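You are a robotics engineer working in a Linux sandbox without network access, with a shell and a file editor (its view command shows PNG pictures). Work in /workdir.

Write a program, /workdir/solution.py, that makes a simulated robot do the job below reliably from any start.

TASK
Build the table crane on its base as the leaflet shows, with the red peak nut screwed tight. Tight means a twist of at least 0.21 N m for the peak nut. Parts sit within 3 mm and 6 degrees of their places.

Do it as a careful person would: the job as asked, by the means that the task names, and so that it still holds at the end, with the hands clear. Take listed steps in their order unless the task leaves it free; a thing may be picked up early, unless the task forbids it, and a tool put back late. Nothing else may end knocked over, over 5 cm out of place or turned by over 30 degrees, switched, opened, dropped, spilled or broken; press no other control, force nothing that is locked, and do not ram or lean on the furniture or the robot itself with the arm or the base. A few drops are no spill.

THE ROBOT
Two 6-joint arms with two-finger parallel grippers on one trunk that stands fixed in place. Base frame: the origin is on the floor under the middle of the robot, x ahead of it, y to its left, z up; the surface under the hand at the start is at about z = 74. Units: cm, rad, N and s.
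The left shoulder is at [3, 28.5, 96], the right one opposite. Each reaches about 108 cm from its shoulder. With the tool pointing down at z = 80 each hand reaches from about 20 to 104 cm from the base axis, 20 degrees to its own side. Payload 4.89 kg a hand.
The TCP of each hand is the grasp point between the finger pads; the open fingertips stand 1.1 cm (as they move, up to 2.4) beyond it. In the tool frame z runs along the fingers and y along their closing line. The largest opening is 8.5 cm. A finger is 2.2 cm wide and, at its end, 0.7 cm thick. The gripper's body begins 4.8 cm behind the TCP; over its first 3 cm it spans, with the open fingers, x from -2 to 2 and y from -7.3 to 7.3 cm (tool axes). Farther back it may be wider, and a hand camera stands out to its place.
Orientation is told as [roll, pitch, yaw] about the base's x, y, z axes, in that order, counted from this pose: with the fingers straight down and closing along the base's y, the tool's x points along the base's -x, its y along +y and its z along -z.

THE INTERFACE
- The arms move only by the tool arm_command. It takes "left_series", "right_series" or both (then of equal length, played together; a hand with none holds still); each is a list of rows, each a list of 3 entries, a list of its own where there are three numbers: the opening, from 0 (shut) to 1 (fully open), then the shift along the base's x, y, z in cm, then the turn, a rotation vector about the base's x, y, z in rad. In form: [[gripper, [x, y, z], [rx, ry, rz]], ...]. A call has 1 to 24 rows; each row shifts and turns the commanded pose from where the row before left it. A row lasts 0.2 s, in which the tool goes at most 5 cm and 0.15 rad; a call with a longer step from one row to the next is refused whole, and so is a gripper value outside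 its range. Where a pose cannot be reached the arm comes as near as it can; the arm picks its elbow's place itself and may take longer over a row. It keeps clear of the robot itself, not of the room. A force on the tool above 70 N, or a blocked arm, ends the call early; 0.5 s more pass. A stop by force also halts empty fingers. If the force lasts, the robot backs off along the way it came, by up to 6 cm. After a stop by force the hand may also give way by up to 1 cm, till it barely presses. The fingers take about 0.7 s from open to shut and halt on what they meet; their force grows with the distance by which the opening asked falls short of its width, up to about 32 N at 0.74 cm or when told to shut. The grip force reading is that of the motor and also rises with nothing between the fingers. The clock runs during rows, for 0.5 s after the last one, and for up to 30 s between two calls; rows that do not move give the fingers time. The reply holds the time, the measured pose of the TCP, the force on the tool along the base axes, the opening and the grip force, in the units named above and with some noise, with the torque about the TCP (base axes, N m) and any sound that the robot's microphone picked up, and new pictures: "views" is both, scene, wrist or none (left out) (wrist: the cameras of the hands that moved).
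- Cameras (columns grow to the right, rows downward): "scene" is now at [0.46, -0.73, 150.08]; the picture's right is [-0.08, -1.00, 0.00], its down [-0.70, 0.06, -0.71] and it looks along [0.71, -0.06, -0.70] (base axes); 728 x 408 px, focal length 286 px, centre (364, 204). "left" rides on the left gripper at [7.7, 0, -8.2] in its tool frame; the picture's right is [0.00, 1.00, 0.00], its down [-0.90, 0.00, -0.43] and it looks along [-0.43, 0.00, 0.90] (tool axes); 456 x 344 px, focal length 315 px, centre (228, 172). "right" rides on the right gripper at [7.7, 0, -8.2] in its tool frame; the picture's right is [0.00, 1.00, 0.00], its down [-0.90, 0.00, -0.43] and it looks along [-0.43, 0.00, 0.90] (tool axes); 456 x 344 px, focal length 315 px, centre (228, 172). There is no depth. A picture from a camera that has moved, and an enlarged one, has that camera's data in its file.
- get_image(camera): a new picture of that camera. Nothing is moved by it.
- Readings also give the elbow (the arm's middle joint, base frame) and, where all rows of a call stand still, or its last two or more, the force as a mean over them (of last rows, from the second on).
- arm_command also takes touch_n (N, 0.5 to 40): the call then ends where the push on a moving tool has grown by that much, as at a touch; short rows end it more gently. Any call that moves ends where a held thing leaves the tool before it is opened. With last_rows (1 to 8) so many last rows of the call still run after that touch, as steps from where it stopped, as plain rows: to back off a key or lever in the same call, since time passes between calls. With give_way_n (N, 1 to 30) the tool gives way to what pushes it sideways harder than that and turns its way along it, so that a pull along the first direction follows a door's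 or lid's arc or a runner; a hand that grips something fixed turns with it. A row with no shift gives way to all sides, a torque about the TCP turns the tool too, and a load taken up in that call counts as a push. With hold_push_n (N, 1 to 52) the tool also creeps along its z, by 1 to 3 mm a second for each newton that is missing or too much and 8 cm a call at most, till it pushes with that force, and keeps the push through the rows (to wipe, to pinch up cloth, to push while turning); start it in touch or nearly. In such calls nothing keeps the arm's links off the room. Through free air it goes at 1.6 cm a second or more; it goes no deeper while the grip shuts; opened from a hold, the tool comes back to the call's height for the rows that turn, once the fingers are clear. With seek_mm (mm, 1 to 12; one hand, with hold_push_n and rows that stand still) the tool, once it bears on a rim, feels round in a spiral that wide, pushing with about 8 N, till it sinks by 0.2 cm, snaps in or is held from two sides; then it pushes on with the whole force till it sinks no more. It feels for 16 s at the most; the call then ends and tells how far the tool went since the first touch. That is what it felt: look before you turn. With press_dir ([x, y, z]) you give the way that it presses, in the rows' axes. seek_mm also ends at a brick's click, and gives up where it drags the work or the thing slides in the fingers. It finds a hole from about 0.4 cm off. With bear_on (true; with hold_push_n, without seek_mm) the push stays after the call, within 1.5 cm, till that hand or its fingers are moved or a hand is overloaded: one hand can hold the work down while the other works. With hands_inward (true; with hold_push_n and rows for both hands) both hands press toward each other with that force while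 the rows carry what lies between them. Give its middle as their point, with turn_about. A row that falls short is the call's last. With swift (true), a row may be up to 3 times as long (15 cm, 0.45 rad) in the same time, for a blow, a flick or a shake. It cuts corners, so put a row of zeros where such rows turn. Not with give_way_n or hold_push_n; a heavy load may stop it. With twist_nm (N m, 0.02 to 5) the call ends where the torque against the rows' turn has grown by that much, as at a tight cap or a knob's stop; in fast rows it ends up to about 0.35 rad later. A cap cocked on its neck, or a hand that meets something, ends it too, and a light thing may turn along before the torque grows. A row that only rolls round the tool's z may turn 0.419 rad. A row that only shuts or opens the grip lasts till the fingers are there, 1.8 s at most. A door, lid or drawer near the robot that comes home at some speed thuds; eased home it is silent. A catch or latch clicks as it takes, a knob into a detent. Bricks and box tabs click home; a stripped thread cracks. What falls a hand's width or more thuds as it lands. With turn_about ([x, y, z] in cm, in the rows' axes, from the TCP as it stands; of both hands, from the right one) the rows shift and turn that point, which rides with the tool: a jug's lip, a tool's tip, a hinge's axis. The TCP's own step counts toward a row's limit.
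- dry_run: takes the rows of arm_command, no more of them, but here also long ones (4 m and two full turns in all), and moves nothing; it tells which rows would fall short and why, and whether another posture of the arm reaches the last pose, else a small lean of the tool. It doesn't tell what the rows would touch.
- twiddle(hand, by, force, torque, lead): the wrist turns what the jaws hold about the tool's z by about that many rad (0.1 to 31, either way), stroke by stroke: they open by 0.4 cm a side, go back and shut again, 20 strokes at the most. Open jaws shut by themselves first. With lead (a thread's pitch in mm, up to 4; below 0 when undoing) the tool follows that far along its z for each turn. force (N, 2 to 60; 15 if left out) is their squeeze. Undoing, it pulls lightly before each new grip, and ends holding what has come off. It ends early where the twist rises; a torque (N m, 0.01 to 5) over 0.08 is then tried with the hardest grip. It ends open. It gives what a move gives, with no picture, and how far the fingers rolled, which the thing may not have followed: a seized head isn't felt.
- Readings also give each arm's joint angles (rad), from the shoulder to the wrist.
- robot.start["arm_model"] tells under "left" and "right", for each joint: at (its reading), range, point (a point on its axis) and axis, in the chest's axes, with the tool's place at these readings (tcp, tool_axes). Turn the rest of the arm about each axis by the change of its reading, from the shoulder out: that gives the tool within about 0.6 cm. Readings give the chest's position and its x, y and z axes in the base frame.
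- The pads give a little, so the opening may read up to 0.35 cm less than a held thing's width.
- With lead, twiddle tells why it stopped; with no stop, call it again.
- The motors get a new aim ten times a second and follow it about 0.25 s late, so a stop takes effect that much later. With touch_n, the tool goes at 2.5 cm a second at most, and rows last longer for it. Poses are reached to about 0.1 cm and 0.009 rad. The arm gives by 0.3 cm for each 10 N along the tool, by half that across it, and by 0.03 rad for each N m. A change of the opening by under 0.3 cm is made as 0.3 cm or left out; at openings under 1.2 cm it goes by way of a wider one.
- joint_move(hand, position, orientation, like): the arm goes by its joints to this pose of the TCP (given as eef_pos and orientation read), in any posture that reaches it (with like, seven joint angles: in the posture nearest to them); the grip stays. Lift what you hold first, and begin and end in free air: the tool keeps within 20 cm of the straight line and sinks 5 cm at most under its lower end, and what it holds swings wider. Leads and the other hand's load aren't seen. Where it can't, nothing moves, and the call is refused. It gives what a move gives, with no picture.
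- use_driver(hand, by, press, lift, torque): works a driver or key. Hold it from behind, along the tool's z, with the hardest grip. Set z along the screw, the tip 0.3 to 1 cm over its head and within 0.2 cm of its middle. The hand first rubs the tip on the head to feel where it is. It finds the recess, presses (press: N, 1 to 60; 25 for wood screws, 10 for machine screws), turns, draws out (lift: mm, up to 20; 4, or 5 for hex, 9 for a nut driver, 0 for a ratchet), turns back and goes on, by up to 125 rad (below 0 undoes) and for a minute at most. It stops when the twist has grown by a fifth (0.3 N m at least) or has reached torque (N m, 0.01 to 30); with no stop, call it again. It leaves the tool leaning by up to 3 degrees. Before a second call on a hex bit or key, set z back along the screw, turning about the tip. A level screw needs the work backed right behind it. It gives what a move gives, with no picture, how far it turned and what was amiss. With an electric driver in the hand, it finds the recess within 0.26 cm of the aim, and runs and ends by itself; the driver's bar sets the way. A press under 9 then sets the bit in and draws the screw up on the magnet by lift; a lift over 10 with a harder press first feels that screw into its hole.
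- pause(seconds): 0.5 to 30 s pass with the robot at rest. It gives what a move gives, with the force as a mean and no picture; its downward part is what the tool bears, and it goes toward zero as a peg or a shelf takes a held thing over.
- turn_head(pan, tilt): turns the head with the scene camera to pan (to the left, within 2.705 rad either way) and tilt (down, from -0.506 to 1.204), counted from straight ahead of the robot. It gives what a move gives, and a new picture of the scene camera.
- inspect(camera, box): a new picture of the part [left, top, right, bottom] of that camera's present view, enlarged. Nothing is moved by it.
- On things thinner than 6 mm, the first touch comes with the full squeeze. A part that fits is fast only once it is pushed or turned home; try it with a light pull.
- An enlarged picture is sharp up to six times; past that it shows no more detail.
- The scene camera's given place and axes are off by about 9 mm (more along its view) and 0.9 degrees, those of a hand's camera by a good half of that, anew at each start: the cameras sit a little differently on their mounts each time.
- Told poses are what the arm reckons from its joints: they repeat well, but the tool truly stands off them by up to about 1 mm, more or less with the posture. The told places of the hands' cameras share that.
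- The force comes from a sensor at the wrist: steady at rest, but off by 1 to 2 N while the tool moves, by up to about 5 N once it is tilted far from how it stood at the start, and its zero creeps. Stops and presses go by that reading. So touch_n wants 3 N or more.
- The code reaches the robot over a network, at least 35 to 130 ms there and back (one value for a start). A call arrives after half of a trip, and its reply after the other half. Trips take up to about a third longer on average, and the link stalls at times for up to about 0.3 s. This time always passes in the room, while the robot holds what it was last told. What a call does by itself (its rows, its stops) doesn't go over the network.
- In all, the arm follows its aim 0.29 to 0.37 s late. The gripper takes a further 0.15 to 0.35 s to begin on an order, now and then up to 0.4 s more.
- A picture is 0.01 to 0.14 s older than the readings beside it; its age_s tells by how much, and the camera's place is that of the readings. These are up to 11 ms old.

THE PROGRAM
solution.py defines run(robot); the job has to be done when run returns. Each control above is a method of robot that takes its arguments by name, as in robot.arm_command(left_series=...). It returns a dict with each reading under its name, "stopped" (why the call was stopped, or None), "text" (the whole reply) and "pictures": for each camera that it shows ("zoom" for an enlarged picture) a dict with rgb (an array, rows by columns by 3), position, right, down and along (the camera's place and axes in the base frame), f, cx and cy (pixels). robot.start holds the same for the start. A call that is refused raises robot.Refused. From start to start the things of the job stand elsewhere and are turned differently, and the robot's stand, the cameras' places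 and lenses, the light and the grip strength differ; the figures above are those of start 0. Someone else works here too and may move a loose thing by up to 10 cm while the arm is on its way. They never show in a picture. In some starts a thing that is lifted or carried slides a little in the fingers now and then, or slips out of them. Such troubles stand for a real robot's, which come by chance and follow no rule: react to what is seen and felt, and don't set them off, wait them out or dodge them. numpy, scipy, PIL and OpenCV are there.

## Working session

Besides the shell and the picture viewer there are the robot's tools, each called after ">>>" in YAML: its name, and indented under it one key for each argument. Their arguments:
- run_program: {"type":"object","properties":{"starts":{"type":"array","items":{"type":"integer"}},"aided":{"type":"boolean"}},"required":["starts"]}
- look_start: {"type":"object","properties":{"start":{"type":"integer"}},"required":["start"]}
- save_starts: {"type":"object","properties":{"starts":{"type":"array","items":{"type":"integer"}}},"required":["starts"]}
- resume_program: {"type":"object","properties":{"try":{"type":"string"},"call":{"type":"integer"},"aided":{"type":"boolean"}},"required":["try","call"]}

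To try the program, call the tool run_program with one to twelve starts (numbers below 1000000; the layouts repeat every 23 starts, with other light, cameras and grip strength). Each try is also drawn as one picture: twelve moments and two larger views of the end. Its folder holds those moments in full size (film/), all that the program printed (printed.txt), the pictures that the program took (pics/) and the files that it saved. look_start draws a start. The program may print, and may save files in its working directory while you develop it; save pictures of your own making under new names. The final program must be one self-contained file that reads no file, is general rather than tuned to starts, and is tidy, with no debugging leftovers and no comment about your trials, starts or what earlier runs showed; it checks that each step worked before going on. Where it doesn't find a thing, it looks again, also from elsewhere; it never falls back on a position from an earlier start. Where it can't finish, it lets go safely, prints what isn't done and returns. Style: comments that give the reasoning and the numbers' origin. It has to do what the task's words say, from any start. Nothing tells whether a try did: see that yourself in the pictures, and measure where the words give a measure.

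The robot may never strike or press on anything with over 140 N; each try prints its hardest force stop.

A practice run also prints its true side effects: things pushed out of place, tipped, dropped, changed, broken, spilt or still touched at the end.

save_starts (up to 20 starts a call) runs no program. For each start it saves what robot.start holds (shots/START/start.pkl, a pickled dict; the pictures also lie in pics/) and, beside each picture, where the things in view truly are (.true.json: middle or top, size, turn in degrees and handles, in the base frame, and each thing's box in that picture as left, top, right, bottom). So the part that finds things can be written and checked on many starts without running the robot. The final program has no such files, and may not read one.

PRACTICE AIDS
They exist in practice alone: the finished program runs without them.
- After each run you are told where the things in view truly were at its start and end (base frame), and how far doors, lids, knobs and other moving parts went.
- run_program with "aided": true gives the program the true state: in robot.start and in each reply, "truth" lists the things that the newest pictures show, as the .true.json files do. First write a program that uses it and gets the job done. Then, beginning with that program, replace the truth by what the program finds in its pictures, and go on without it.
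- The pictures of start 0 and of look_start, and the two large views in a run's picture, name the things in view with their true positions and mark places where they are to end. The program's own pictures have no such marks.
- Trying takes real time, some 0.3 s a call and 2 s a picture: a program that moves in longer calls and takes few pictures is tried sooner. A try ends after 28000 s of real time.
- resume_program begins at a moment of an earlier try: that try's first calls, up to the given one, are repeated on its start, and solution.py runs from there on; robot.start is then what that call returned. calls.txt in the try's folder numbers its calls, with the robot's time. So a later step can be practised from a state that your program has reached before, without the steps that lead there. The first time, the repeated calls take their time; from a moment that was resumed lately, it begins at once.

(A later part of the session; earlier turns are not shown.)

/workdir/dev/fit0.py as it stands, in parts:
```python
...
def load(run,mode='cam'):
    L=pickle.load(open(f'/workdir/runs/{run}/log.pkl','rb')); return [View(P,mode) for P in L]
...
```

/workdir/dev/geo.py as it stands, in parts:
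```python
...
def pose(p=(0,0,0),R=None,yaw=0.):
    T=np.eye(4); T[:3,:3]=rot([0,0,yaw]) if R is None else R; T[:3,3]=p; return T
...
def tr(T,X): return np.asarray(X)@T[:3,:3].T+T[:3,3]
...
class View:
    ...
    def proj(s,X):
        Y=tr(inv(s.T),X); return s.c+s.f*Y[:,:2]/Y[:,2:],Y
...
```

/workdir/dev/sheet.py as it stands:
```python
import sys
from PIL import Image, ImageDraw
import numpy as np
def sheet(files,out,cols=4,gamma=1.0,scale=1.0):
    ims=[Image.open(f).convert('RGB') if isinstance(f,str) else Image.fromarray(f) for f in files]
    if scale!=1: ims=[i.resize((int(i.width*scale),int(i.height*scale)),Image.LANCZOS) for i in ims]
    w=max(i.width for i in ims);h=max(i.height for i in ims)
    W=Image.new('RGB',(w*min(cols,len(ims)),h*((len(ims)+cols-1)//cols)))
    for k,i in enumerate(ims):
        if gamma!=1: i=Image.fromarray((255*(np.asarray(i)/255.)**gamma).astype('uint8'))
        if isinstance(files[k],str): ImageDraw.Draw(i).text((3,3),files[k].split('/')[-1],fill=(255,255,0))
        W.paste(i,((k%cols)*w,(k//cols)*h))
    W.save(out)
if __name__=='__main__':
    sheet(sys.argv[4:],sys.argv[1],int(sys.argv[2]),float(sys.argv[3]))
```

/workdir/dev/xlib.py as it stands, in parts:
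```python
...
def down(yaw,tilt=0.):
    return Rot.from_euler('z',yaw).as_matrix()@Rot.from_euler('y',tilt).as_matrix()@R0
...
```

View /workdir/pics/o.png

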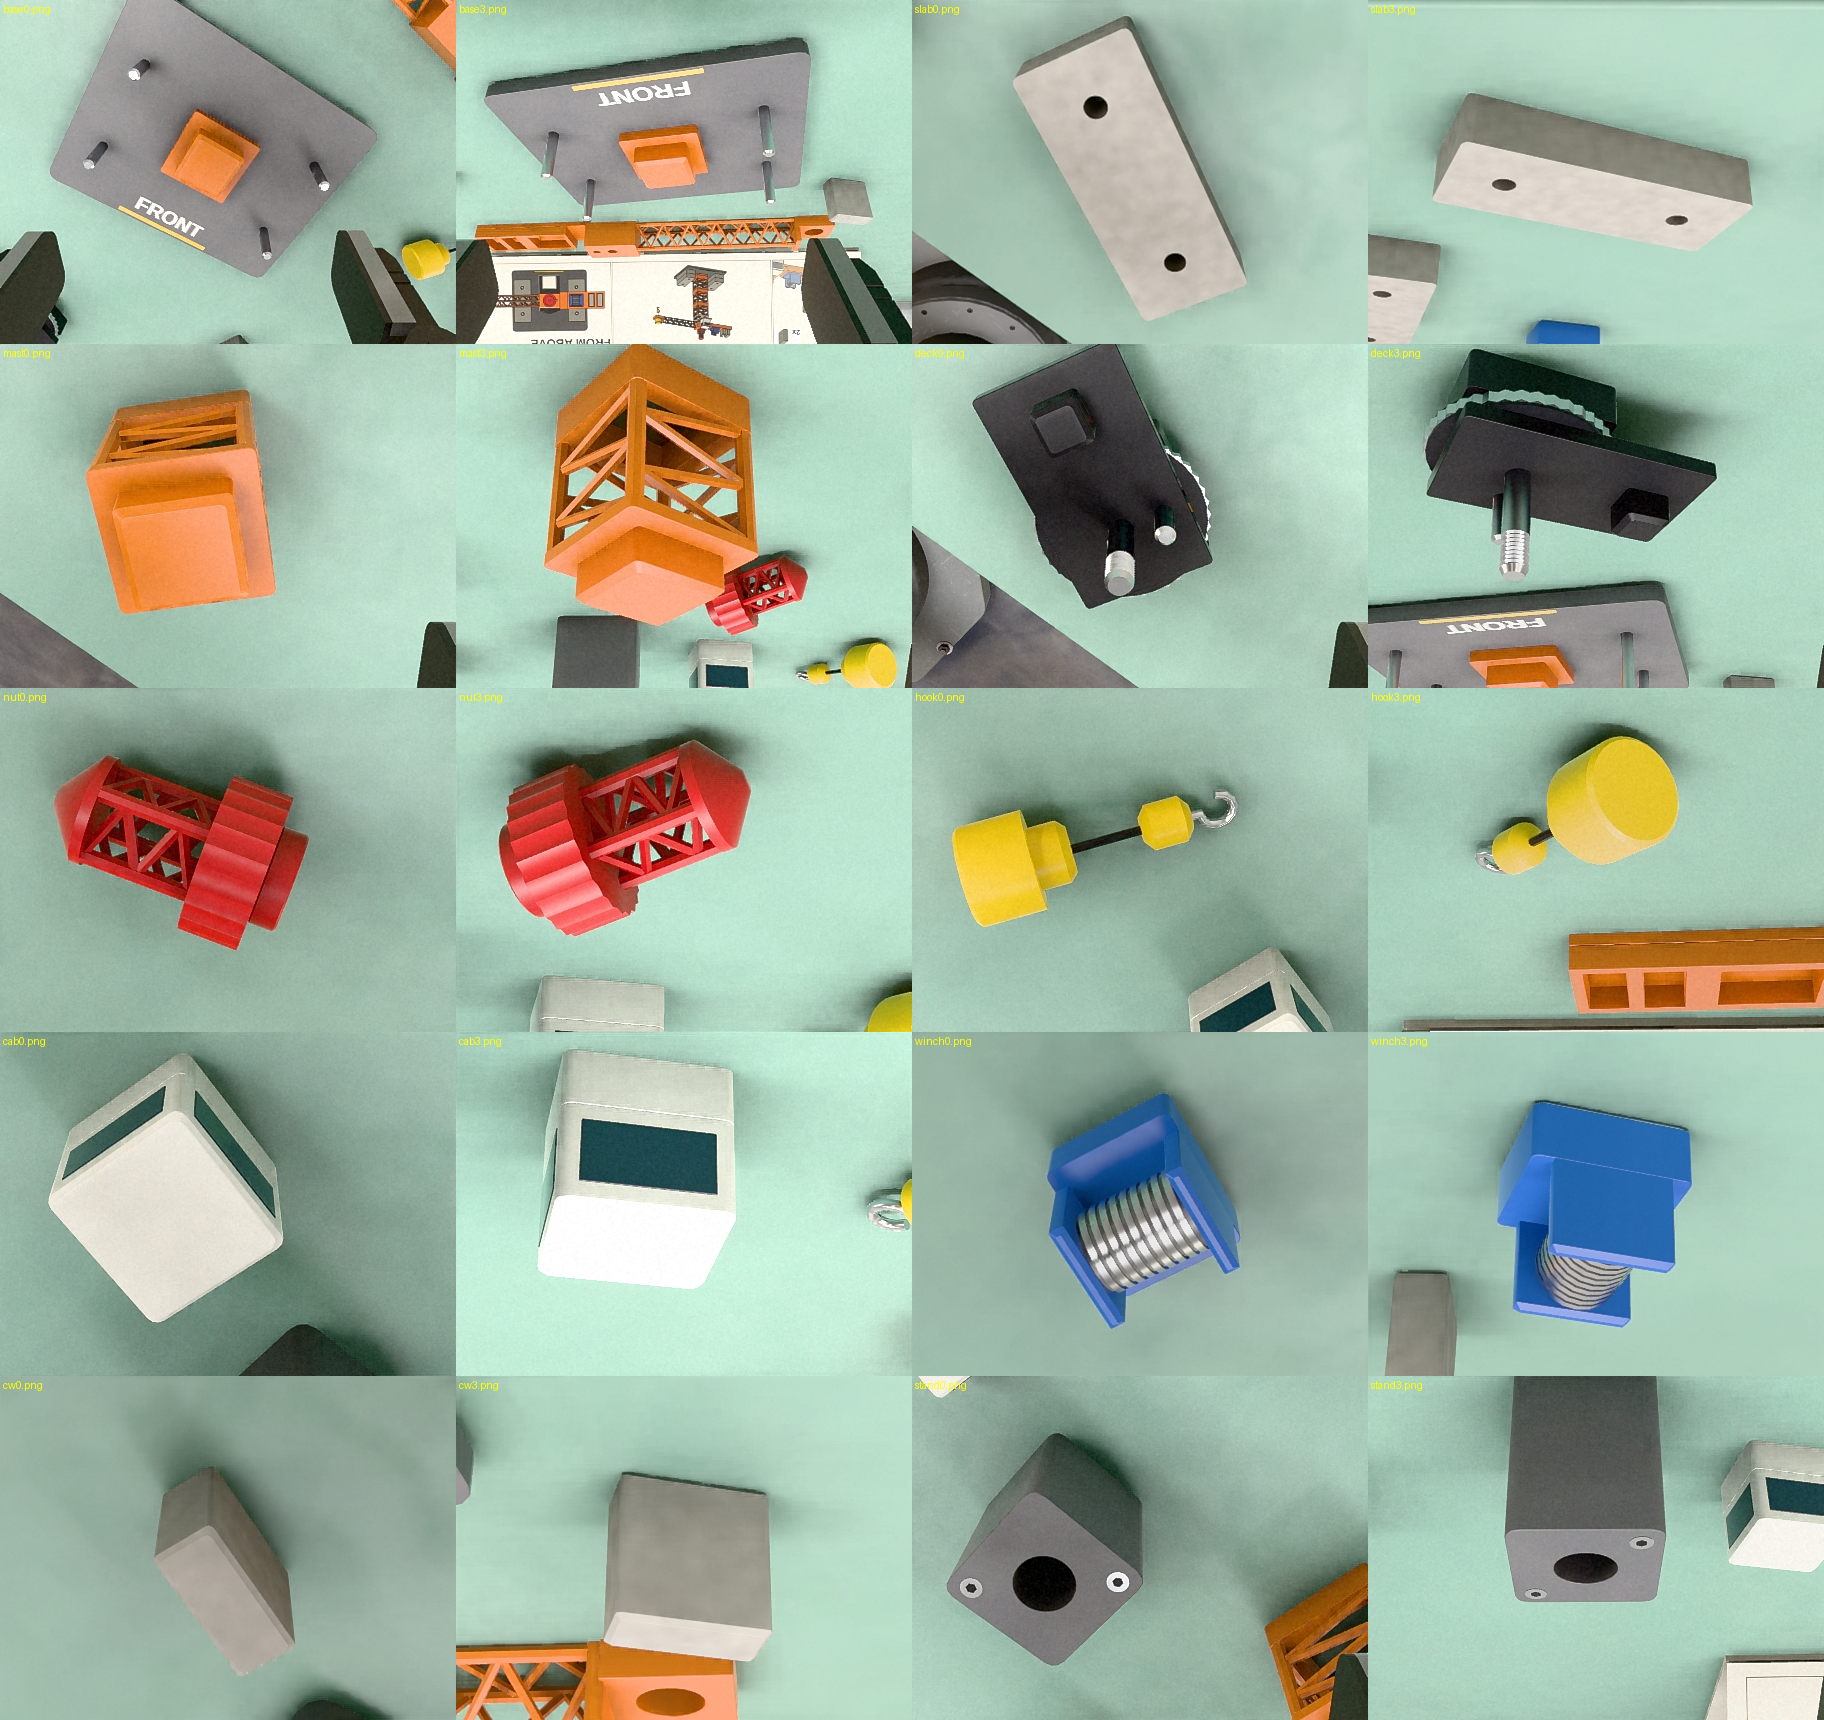

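View /workdir/pics/lf.png

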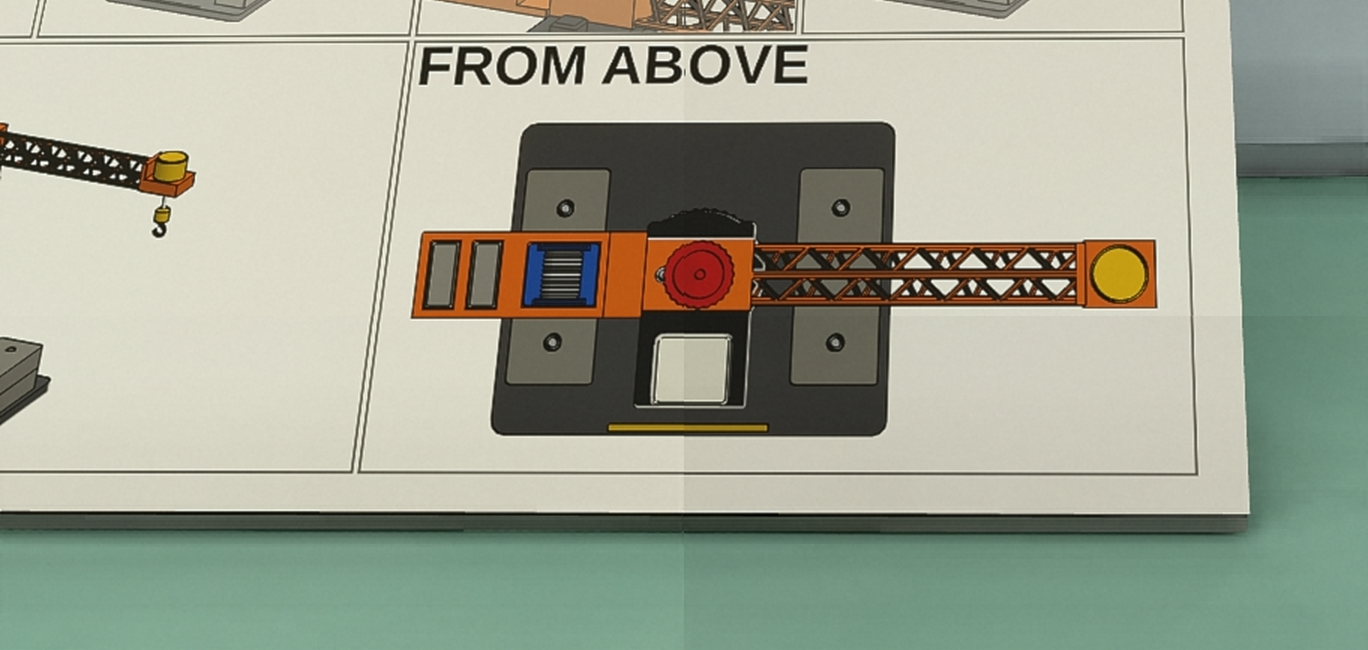

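```bash
cd /workdir && python3 - <<'E'
import pickle,json,numpy as np
s=pickle.load(open('shots/0/start.pkl','rb'))
print([k for k in s])
for h in('left','right'):
    m=s['arm_model'][h]
    print(h,{k:v for k,v in m.items() if k!='joints'} if isinstance(m,dict) else m)
    if isinstance(m,dict):
        for j in m.get('joints',[]): print('  ',j)
for i in (1,5,9):
    s=pickle.load(open(f'shots/{i}/start.pkl','rb')); print(s['chest position'],s['chest axes'],s['left_eef_pos'],s['right_eef_pos'],s['left_joint angles'],s['right_joint angles'])
E
cat solution.py
```

```text
['stopped', 'text', 't', 'left_eef_pos', 'left_orientation', 'left_wrist_force', 'left_torque', 'left_finger_gap', 'left_grip_force', 'left_joint angles', 'left_elbow', 'right_eef_pos', 'right_orientation', 'right_wrist_force', 'right_torque', 'right_finger_gap', 'right_grip_force', 'right_joint angles', 'right_elbow', 'chest position', 'chest axes', 'head pan, tilt', 'pictures', 'arm_model']
left {'at': [0.22235, 0.33667, 0.0, 1.55509, 1.89176, 1.57045, 0.22183], 'range': [[-2.96706, 2.96706], [-1.65806, 1.95477], [0.0, 0.0], [0.03491, 2.86234], [-1.15192, 4.76475], [-2.96706, 2.96706], [-3.05433, 3.05433]], 'point': [[6.0, 42.0, 0.0], [2.96, 28.54, 0.0], [2.96, 28.54, 0.0], [19.54, 38.22, 40.11], [55.82, 30.02, 27.75], [53.02, 17.63, 27.75], [62.78, 15.42, 17.75]], 'axis': [[0.0, 0.0, -1.0], [0.2205, 0.9754, 0.0], [0.0, 0.0, 0.0], [0.2205, 0.9754, 0.0], [-0.2205, -0.9754, 0.0], [0.9754, -0.2205, 0.0], [0.0001, 0.0004, 1.0]], 'slides': [False, False, False, False, False, False, False], 'tcp': [62.78, 15.42, 3.55], 'tool_axes': [[-1.0, 0.0005, 0.0001], [0.0005, 1.0, -0.0004], [-0.0001, -0.0004, -1.0]]}
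right {'at': [0.02653, 0.09355, 0.0, 1.78058, 1.87361, 1.57132, 0.02635], 'range': [[-2.96706, 2.96706], [-1.65806, 1.95477], [0.0, 0.0], [0.03491, 2.86234], [-1.15192, 4.76475], [-2.96706, 2.96706], [-3.05433, 3.05433]], 'point': [[6.0, -42.0, 0.0], [5.63, -28.2, 0.0], [5.63, -28.2, 0.0], [9.95, -41.2, 42.31], [47.35, -40.2, 30.61], [47.01, -27.51, 30.61], [57.0, -27.25, 20.6]], 'axis': [[0.0, 0.0, 1.0], [-0.0265, 0.9996, 0.0], [0.0, 0.0, 0.0], [-0.0265, 0.9996, 0.0], [0.0265, -0.9996, 0.0], [-0.9996, -0.0265, 0.0004], [-0.0004, -0.0006, -1.0]], 'slides': [False, False, False, False, False, False, False], 'tcp': [57.0, -27.26, 6.4], 'tool_axes': [[-1.0, -0.0001, 0.0004], [-0.0001, 1.0, -0.0006], [-0.0004, -0.0006, -1.0]]}
[-0.01, 0.0, 96.0] [[1.0, 0.0, 0.0], [0.0, 1.0, 0.0], [0.0, 0.0, 1.0]] [54.86, 11.54, 105.83] [58.45, -37.02, 103.95] [0.323, 0.18, 0.0, 1.592, 1.77, 1.571, 0.323] [-0.162, 0.073, 0.0, 1.761, 1.834, 1.571, -0.162]
[0.01, -0.01, 96.0] [[1.0, -0.0004, 0.0], [0.0004, 1.0, 0.0], [0.0, 0.0, 1.0]] [69.19, 37.01, 106.25] [64.77, -18.91, 106.96] [-0.134, 0.316, 0.0, 1.407, 1.723, 1.571, -0.134] [0.161, 0.307, 0.0, 1.4, 1.707, 1.571, 0.162]
[0.0, 0.0, 96.01] [[1.0, -0.0004, 0.0], [0.0004, 1.0, 0.0], [0.0, 0.0, 1.0]] [51.17, 22.93, 106.14] [60.91, -31.55, 107.84] [0.122, -0.028, 0.0, 1.808, 1.778, 1.571, 0.122] [-0.054, 0.131, 0.0, 1.595, 1.726, 1.571, -0.052]
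import sys,os; sys.path.insert(0,'/workdir/dev')
from xlib import *
def run(robot):
    x=X(robot); h='right'
    x.move('left',[55,45,105],down(0))
    x.move(h,[75,-15,90],down(0))
    def show(tag):
        s=x.st; print(tag,s['t'],s[h+'_eef_pos'],s[h+'_orientation'],s[h+'_wrist_force'],s[h+'_finger_gap'],s[h+'_grip_force'],s['stopped'])
    for i in range(3): x.call('pause',seconds=.5); show('pause')
    for i in range(4): x.call('arm_command',right_series=[[1,[0,0,0],[0,0,0]]]); show('zero')
    for i in range(5): x.call('arm_command',right_series=[[1,[.03,0,0],[0,0,0]]]); show('x+.03')
    for i in range(5): x.call('arm_command',right_series=[[1,[0,0,-.5],[0,0,0]]]); show('z-.5')
    for i in range(5): x.call('arm_command',right_series=[[1,[0,0,0],[0,0,.003]]]); show('rz')
    for i in range(3):
        x.call('arm_command',right_series=[[1,[0,0,-.4],[0,0,0]]]*5,touch_n=3); show('down')
        x.call('arm_command',right_series=[[1,[0,0,2],[0,0,0]]]); show('up')
    x.move(h,[72,-20,92],down(0))
    for g in [1,.8,.6,.45,.3,.15,0]:
        x.call('arm_command',right_series=[[g,[0,0,0],[0,0,0]]]); show('g%s'%g); x.pic(h,'f%03d'%(g*100))
    # fingertip height by touching the table
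    for g in [0,.3,.6,1]:
        x.move(h,[72,-12,79],down(1.57),g=g,settle=4)
        x.call('arm_command',right_series=[[g,[0,0,-.25],[0,0,0]]]*20,touch_n=3); show('touch g%s'%g); print(x.st['text'][:200])
        x.call('pause',seconds=.5); show('pause')
    # the base
    x.move(h,[72,-12,86],g=.8)
    x.move(h,[82.5,-6.6,86],down(np.radians(11)))
    x.move(h,[82.5,-6.6,76.9],g=.6)
    x.call('arm_command',right_series=[[0,[0,0,0],[0,0,0]]]); show('shut'); x.g[h]=0
    x.call('pause',seconds=1); print(x.st['right_mean force'])
    x.move(h,[82.5,-6.6,78.4],step=.3); show('lift')
    x.call('pause',seconds=1); print(x.st['right_mean force'])
    x.pic(h,'lifted')
    x.move(h,[76,-5,78.4],down(np.radians(48)),step=.5,rstep=.05)
    x.call('arm_command',right_series=[[0,[0,0,-.25],[0,0,0]]]*7,touch_n=12); show('set')
    x.call('arm_command',right_series=[[.6,[0,0,0],[0,0,0]]]); x.g[h]=.6
    x.move(h,[76,-5,90])
    x.save()
```

View /workdir/pics/s_g.png

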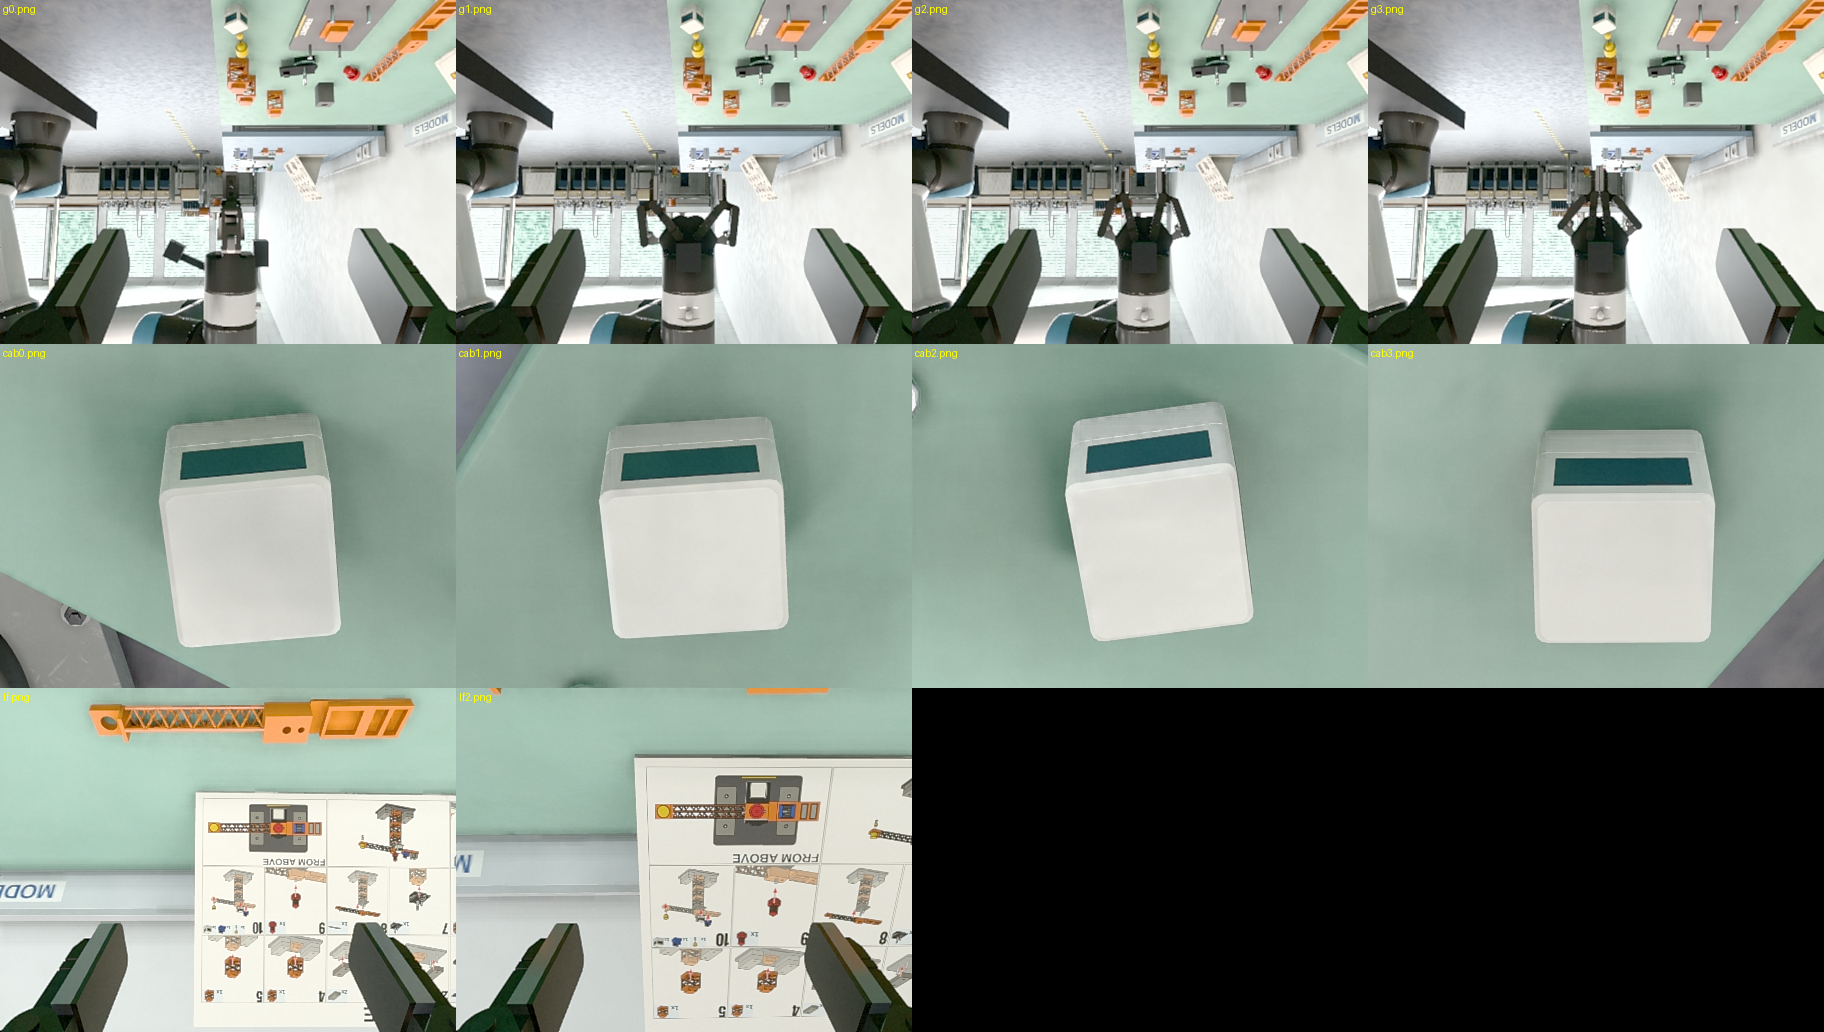

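```bash
cd /workdir && python3 - <<'E'
import sys; sys.path.insert(0,'dev')
import pickle,numpy as np
from fit0 import *
f=pickle.load(open('dev/fit2.pkl','rb'))
print(type(f))
for a in f:
    if isinstance(a,dict):
        for k,v in a.items(): print(k, v[:3,3] if hasattr(v,'shape') else v, v[:3,2] if hasattr(v,'shape') else '', np.degrees(np.arctan2(v[1,2],v[0,2])) if hasattr(v,'shape') else '')
    else:
        print(a)
print(open('runs/006_start19/solution.py').read())
L=pickle.load(open('runs/006_start19/log.pkl','rb'))
print([(P['name'],P['hand'],P['tcp'],P['ori']) for P in L if P['name'].startswith('g')])
import json
for s in (1,2,3,4):
    for t in json.load(open(f'shots/{s}/pics/000_scene.true.json'))['things']:
        if t['tilt']>5: print(t)
E
grep -n "" runs/006_start19/printed.txt | tail -12
```

```text
<class 'tuple'>
right [ 0.915  0.35  -0.157] [0.003 0.005 1.   ] 54.53916535665611
[('base', array([[ 0.192,  0.981,  0.   , 82.509],
       [-0.981,  0.192, -0.   , -6.572],
       [-0.   , -0.   ,  1.   , 74.   ],
       [ 0.   ,  0.   ,  0.   ,  1.   ]])), ('mast', array([[  0.627,  -0.779,   0.   ,  65.748],
       [  0.779,   0.627,  -0.   , -33.39 ],
       [  0.   ,   0.   ,   1.   ,  74.   ],
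       [  0.   ,   0.   ,   0.   ,   1.   ]])), ('cab', array([[ -0.201,   0.98 ,  -0.   ,  87.47 ],
       [ -0.98 ,  -0.201,   0.   , -30.489],
       [  0.   ,   0.   ,   1.   ,  74.   ],
       [  0.   ,   0.   ,   0.   ,   1.   ]])), ('deck', array([[-0.914, -0.406, -0.   , 62.629],
       [ 0.406, -0.914,  0.   , -5.113],
       [-0.   ,  0.   ,  1.   , 74.   ],
       [ 0.   ,  0.   ,  0.   ,  1.   ]])), ('stand', array([[  1.   ,  -0.004,   0.   ,  84.486],
       [  0.004,   1.   ,  -0.   , -36.795],
       [ -0.   ,   0.   ,   1.   ,  74.   ],
       [  0.   ,   0.   ,   0.   ,   1.   ]])), ('nut', array([[ -0.914,   0.016,  -0.406,  77.714],
       [ -0.394,   0.206,   0.896, -31.249],
       [  0.098,   0.979,  -0.182,  75.677],
       [  0.   ,   0.   ,   0.   ,   1.   ]])), ('hook', array([[ -0.587,   0.004,  -0.81 ,  87.326],
       [ -0.775,  -0.293,   0.56 , -22.899],
       [ -0.235,   0.956,   0.175,  75.164],
       [  0.   ,   0.   ,   0.   ,   1.   ]]))]
import sys,os; sys.path.insert(0,'/workdir/dev')
from xlib import *
def run(robot):
    x=X(robot)
    T={}
    for t in robot.start['truth']: T.setdefault(t['name'],[]).append(t)
    def tour(h,c,nm,half,dist=20):
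        c=np.array(c,float)
        p,R=x.pose(h); x.move(h,[p[0],p[1],max(p[2],92)]); x.move(h,[c[0],c[1],92],down(0))
        for i,(yaw,tilt) in enumerate([(-1.57,0),(-1.2,-.5),(0,-.6),(0,0),(1.57,0),(0.8,0)]):
            lookat(x,h,c,yaw,tilt,dist+(3 if tilt<0 else 0),f'{nm}{i}',half)
        x.save()
    x.move('left',[55,45,105],down(0))
    j=T['crane jib'][0]; a=np.radians(j['yaw']); u=np.array([np.cos(a),np.sin(a),0])
    for k,s in enumerate([-10.5,-3.5,5,13]):
        tour('right',np.array(j['centre'])+s*u,f'jib{k}_',5)
    c=T['crane cab'][0]['centre']
    for i,y in enumerate([-2.6,-1,0.5,2.2]): lookat(x,'right',c,y,0,22,f'cab{i}',3)
    x.move('right',[85,-14,100],down(0,-0.6))
    P=x.pic('right','lf')
    x.move('right',[92,-14,90],down(0,-0.9))
    P=x.pic('right','lf2')
    for i,(u,v) in enumerate([(0,0),(152,0),(304,0),(0,115),(152,115),(304,115)]):
        x.pic('right',f'lfz{i}',[u,v,u+152,v+115])
    x.move('right',[60,-14,100],down(0))
    # gripper seen from the other hand
    x.move('left',[60,35,108],Rot.from_euler('x',-1.2).as_matrix()@down(1.57)if 0 else down(-1.57,-1.0))
    x.move('right',[60,0,102],down(0))
    x.pic('left','g0')
    x.move('right',[60,0,102],down(1.57))
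    x.pic('left','g1')
    x.move('right',[60,0,102],down(1.57),g=0.45,settle=5)
    x.pic('left','g2')
    x.move('right',[60,0,102],down(1.57),g=0.0,settle=5)
    x.pic('left','g3')
    x.save()

[('g0', 'left', [60.05, 35.0, 108.02], [0.0, -1.0, -1.567]), ('g1', 'left', [60.05, 34.99, 108.02], [0.0, -1.002, -1.567]), ('g2', 'left', [60.05, 34.99, 108.02], [0.0, -1.0, -1.567]), ('g3', 'left', [60.05, 34.99, 108.02], [0.0, -1.0, -1.567])]
{'name': 'hook block', 'centre': [88.7, -23.9, 74.9], 'size': [2.4, 2.4, 6.6], 'yaw': -127.0, 'tilt': 80, 'foot_top_z': [72.9, 76.8], 'box': [415, 177, 426, 187]}
{'name': 'peak nut', 'centre': [76.8, -29.3, 75.3], 'size': [2.8, 2.8, 4.4], 'yaw': 114.0, 'tilt': 100, 'foot_top_z': [73.5, 77.0], 'box': [436, 197, 449, 207]}
{'name': 'hook block', 'centre': [91.6, -41.2, 74.9], 'size': [2.4, 2.4, 6.6], 'yaw': 170.0, 'tilt': 80, 'foot_top_z': [72.9, 76.8], 'box': [447, 180, 463, 187]}
{'name': 'peak nut', 'centre': [65.9, -36.0, 75.3], 'size': [2.8, 2.8, 4.4], 'yaw': -36.0, 'tilt': 100, 'foot_top_z': [73.5, 77.0], 'box': [455, 226, 465, 236]}
{'name': 'hook block', 'centre': [68.0, 2.3, 74.9], 'size': [2.4, 2.4, 6.6], 'yaw': -2.0, 'tilt': 80, 'foot_top_z': [72.9, 76.8], 'box': [339, 216, 358, 223]}
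{'name': 'peak nut', 'centre': [66.7, -36.6, 75.3], 'size': [2.8, 2.8, 4.4], 'yaw': 25.0, 'tilt': 100, 'foot_top_z': [73.5, 77.0], 'box': [457, 212, 469, 223]}
{'name': 'hook block', 'centre': [67.6, -20.7, 74.9], 'size': [2.4, 2.4, 6.6], 'yaw': -1.0, 'tilt': 80, 'foot_top_z': [72.9, 76.8], 'box': [409, 220, 428, 227]}
{'name': 'peak nut', 'centre': [84.2, -39.1, 75.3], 'size': [2.8, 2.8, 4.4], 'yaw': -174.0, 'tilt': 100, 'foot_top_z': [73.5, 77.0], 'box': [455, 185, 463, 196]}
35:move right [62.53 -0.18 87.22] err [-0.13  0.03  0.04] [-0.001  0.002 -0.002] t 71.7 real 2.3
36:move right [60.04  0.4  87.22] err [0.03 0.09 0.02] [-0.003 -0.002  0.   ] t 75.2 real 1.7
37:move right [59.43 -1.96 87.22] err [-0.    0.05  0.02] [ 0.004  0.    -0.003] t 78.4 real 1.6
38:move right [62.05 -2.54 87.22] err [-0.07 -0.06  0.01] [-0.002 -0.005  0.004] t 82.0 real 1.8
39:move right [ 85 -14 100] err [-0.03 -0.01  0.03] [-0.002 -0.002  0.002] t 86.3 real 2.1
40:move right [ 92 -14  90] err [-0.07  0.    0.01] [0.006 0.003 0.002] t 87.9 real 0.8
41:move right [ 60 -14 100] err [ 0.05  0.02 -0.03] [-0.004 -0.009  0.004] t 91.4 real 2.7
42:move left [ 60  35 108] err [0.06 0.   0.01] [-0.002 -0.001  0.003] t 94.8 real 3.8
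43:move right [ 60   0 102] err [-0.08  0.04  0.  ] [-0.003 -0.002  0.002] t 96.4 real 2.5
44:move right [ 60   0 102] err [ 0.09  0.01 -0.04] [-0.003  0.     0.001] t 99.6 real 3.2
45:move right [ 60   0 102] err [0.02 0.   0.04] [-0.003  0.002 -0.001] t 101.7 real 2.0
46:move right [ 60   0 102] err [ 0.02  0.02 -0.06] [ 0.005  0.002 -0.001] t 103.7 real 1.9
```

```bash
cd /workdir && python3 - <<'E'
import sys; sys.path.insert(0,'dev')
import pickle,numpy as np,cv2
from geo import *
from sheet import sheet
from xlib import down
L=pickle.load(open('runs/006_start19/log.pkl','rb'))
ims=[]
for P,yaw in zip([P for P in L if P['name'] in('g0','g1','g2','g3')],[0,1.57,1.57,1.57]):
    v=View(P,'tcp'); T=pose([60,0,102],down(yaw)); S=6
    x0,y0=150,140
    im=cv2.resize((255*(P['rgb'][y0:344,x0:300]/255.)**.6).astype('uint8'),None,fx=S,fy=S,interpolation=cv2.INTER_CUBIC)
    ax=0 if yaw==0 else 1
    for a in range(-10,11,2):
        for z in range(-26,4,2):
            X=np.zeros(3); X[ax]=a; X[2]=z
            u,_=v.proj(tr(T,X[None])); p=tuple(((u[0]-[x0,y0])*S).astype(int).tolist())
            cv2.circle(im,p,3 if a and z%10 else 5,(255,0,255) if a and z else (0,255,255),-1)
    ims.append(im)
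sheet(ims,'pics/o.png',4,scale=.55)
E
```

```text
(no output)
```

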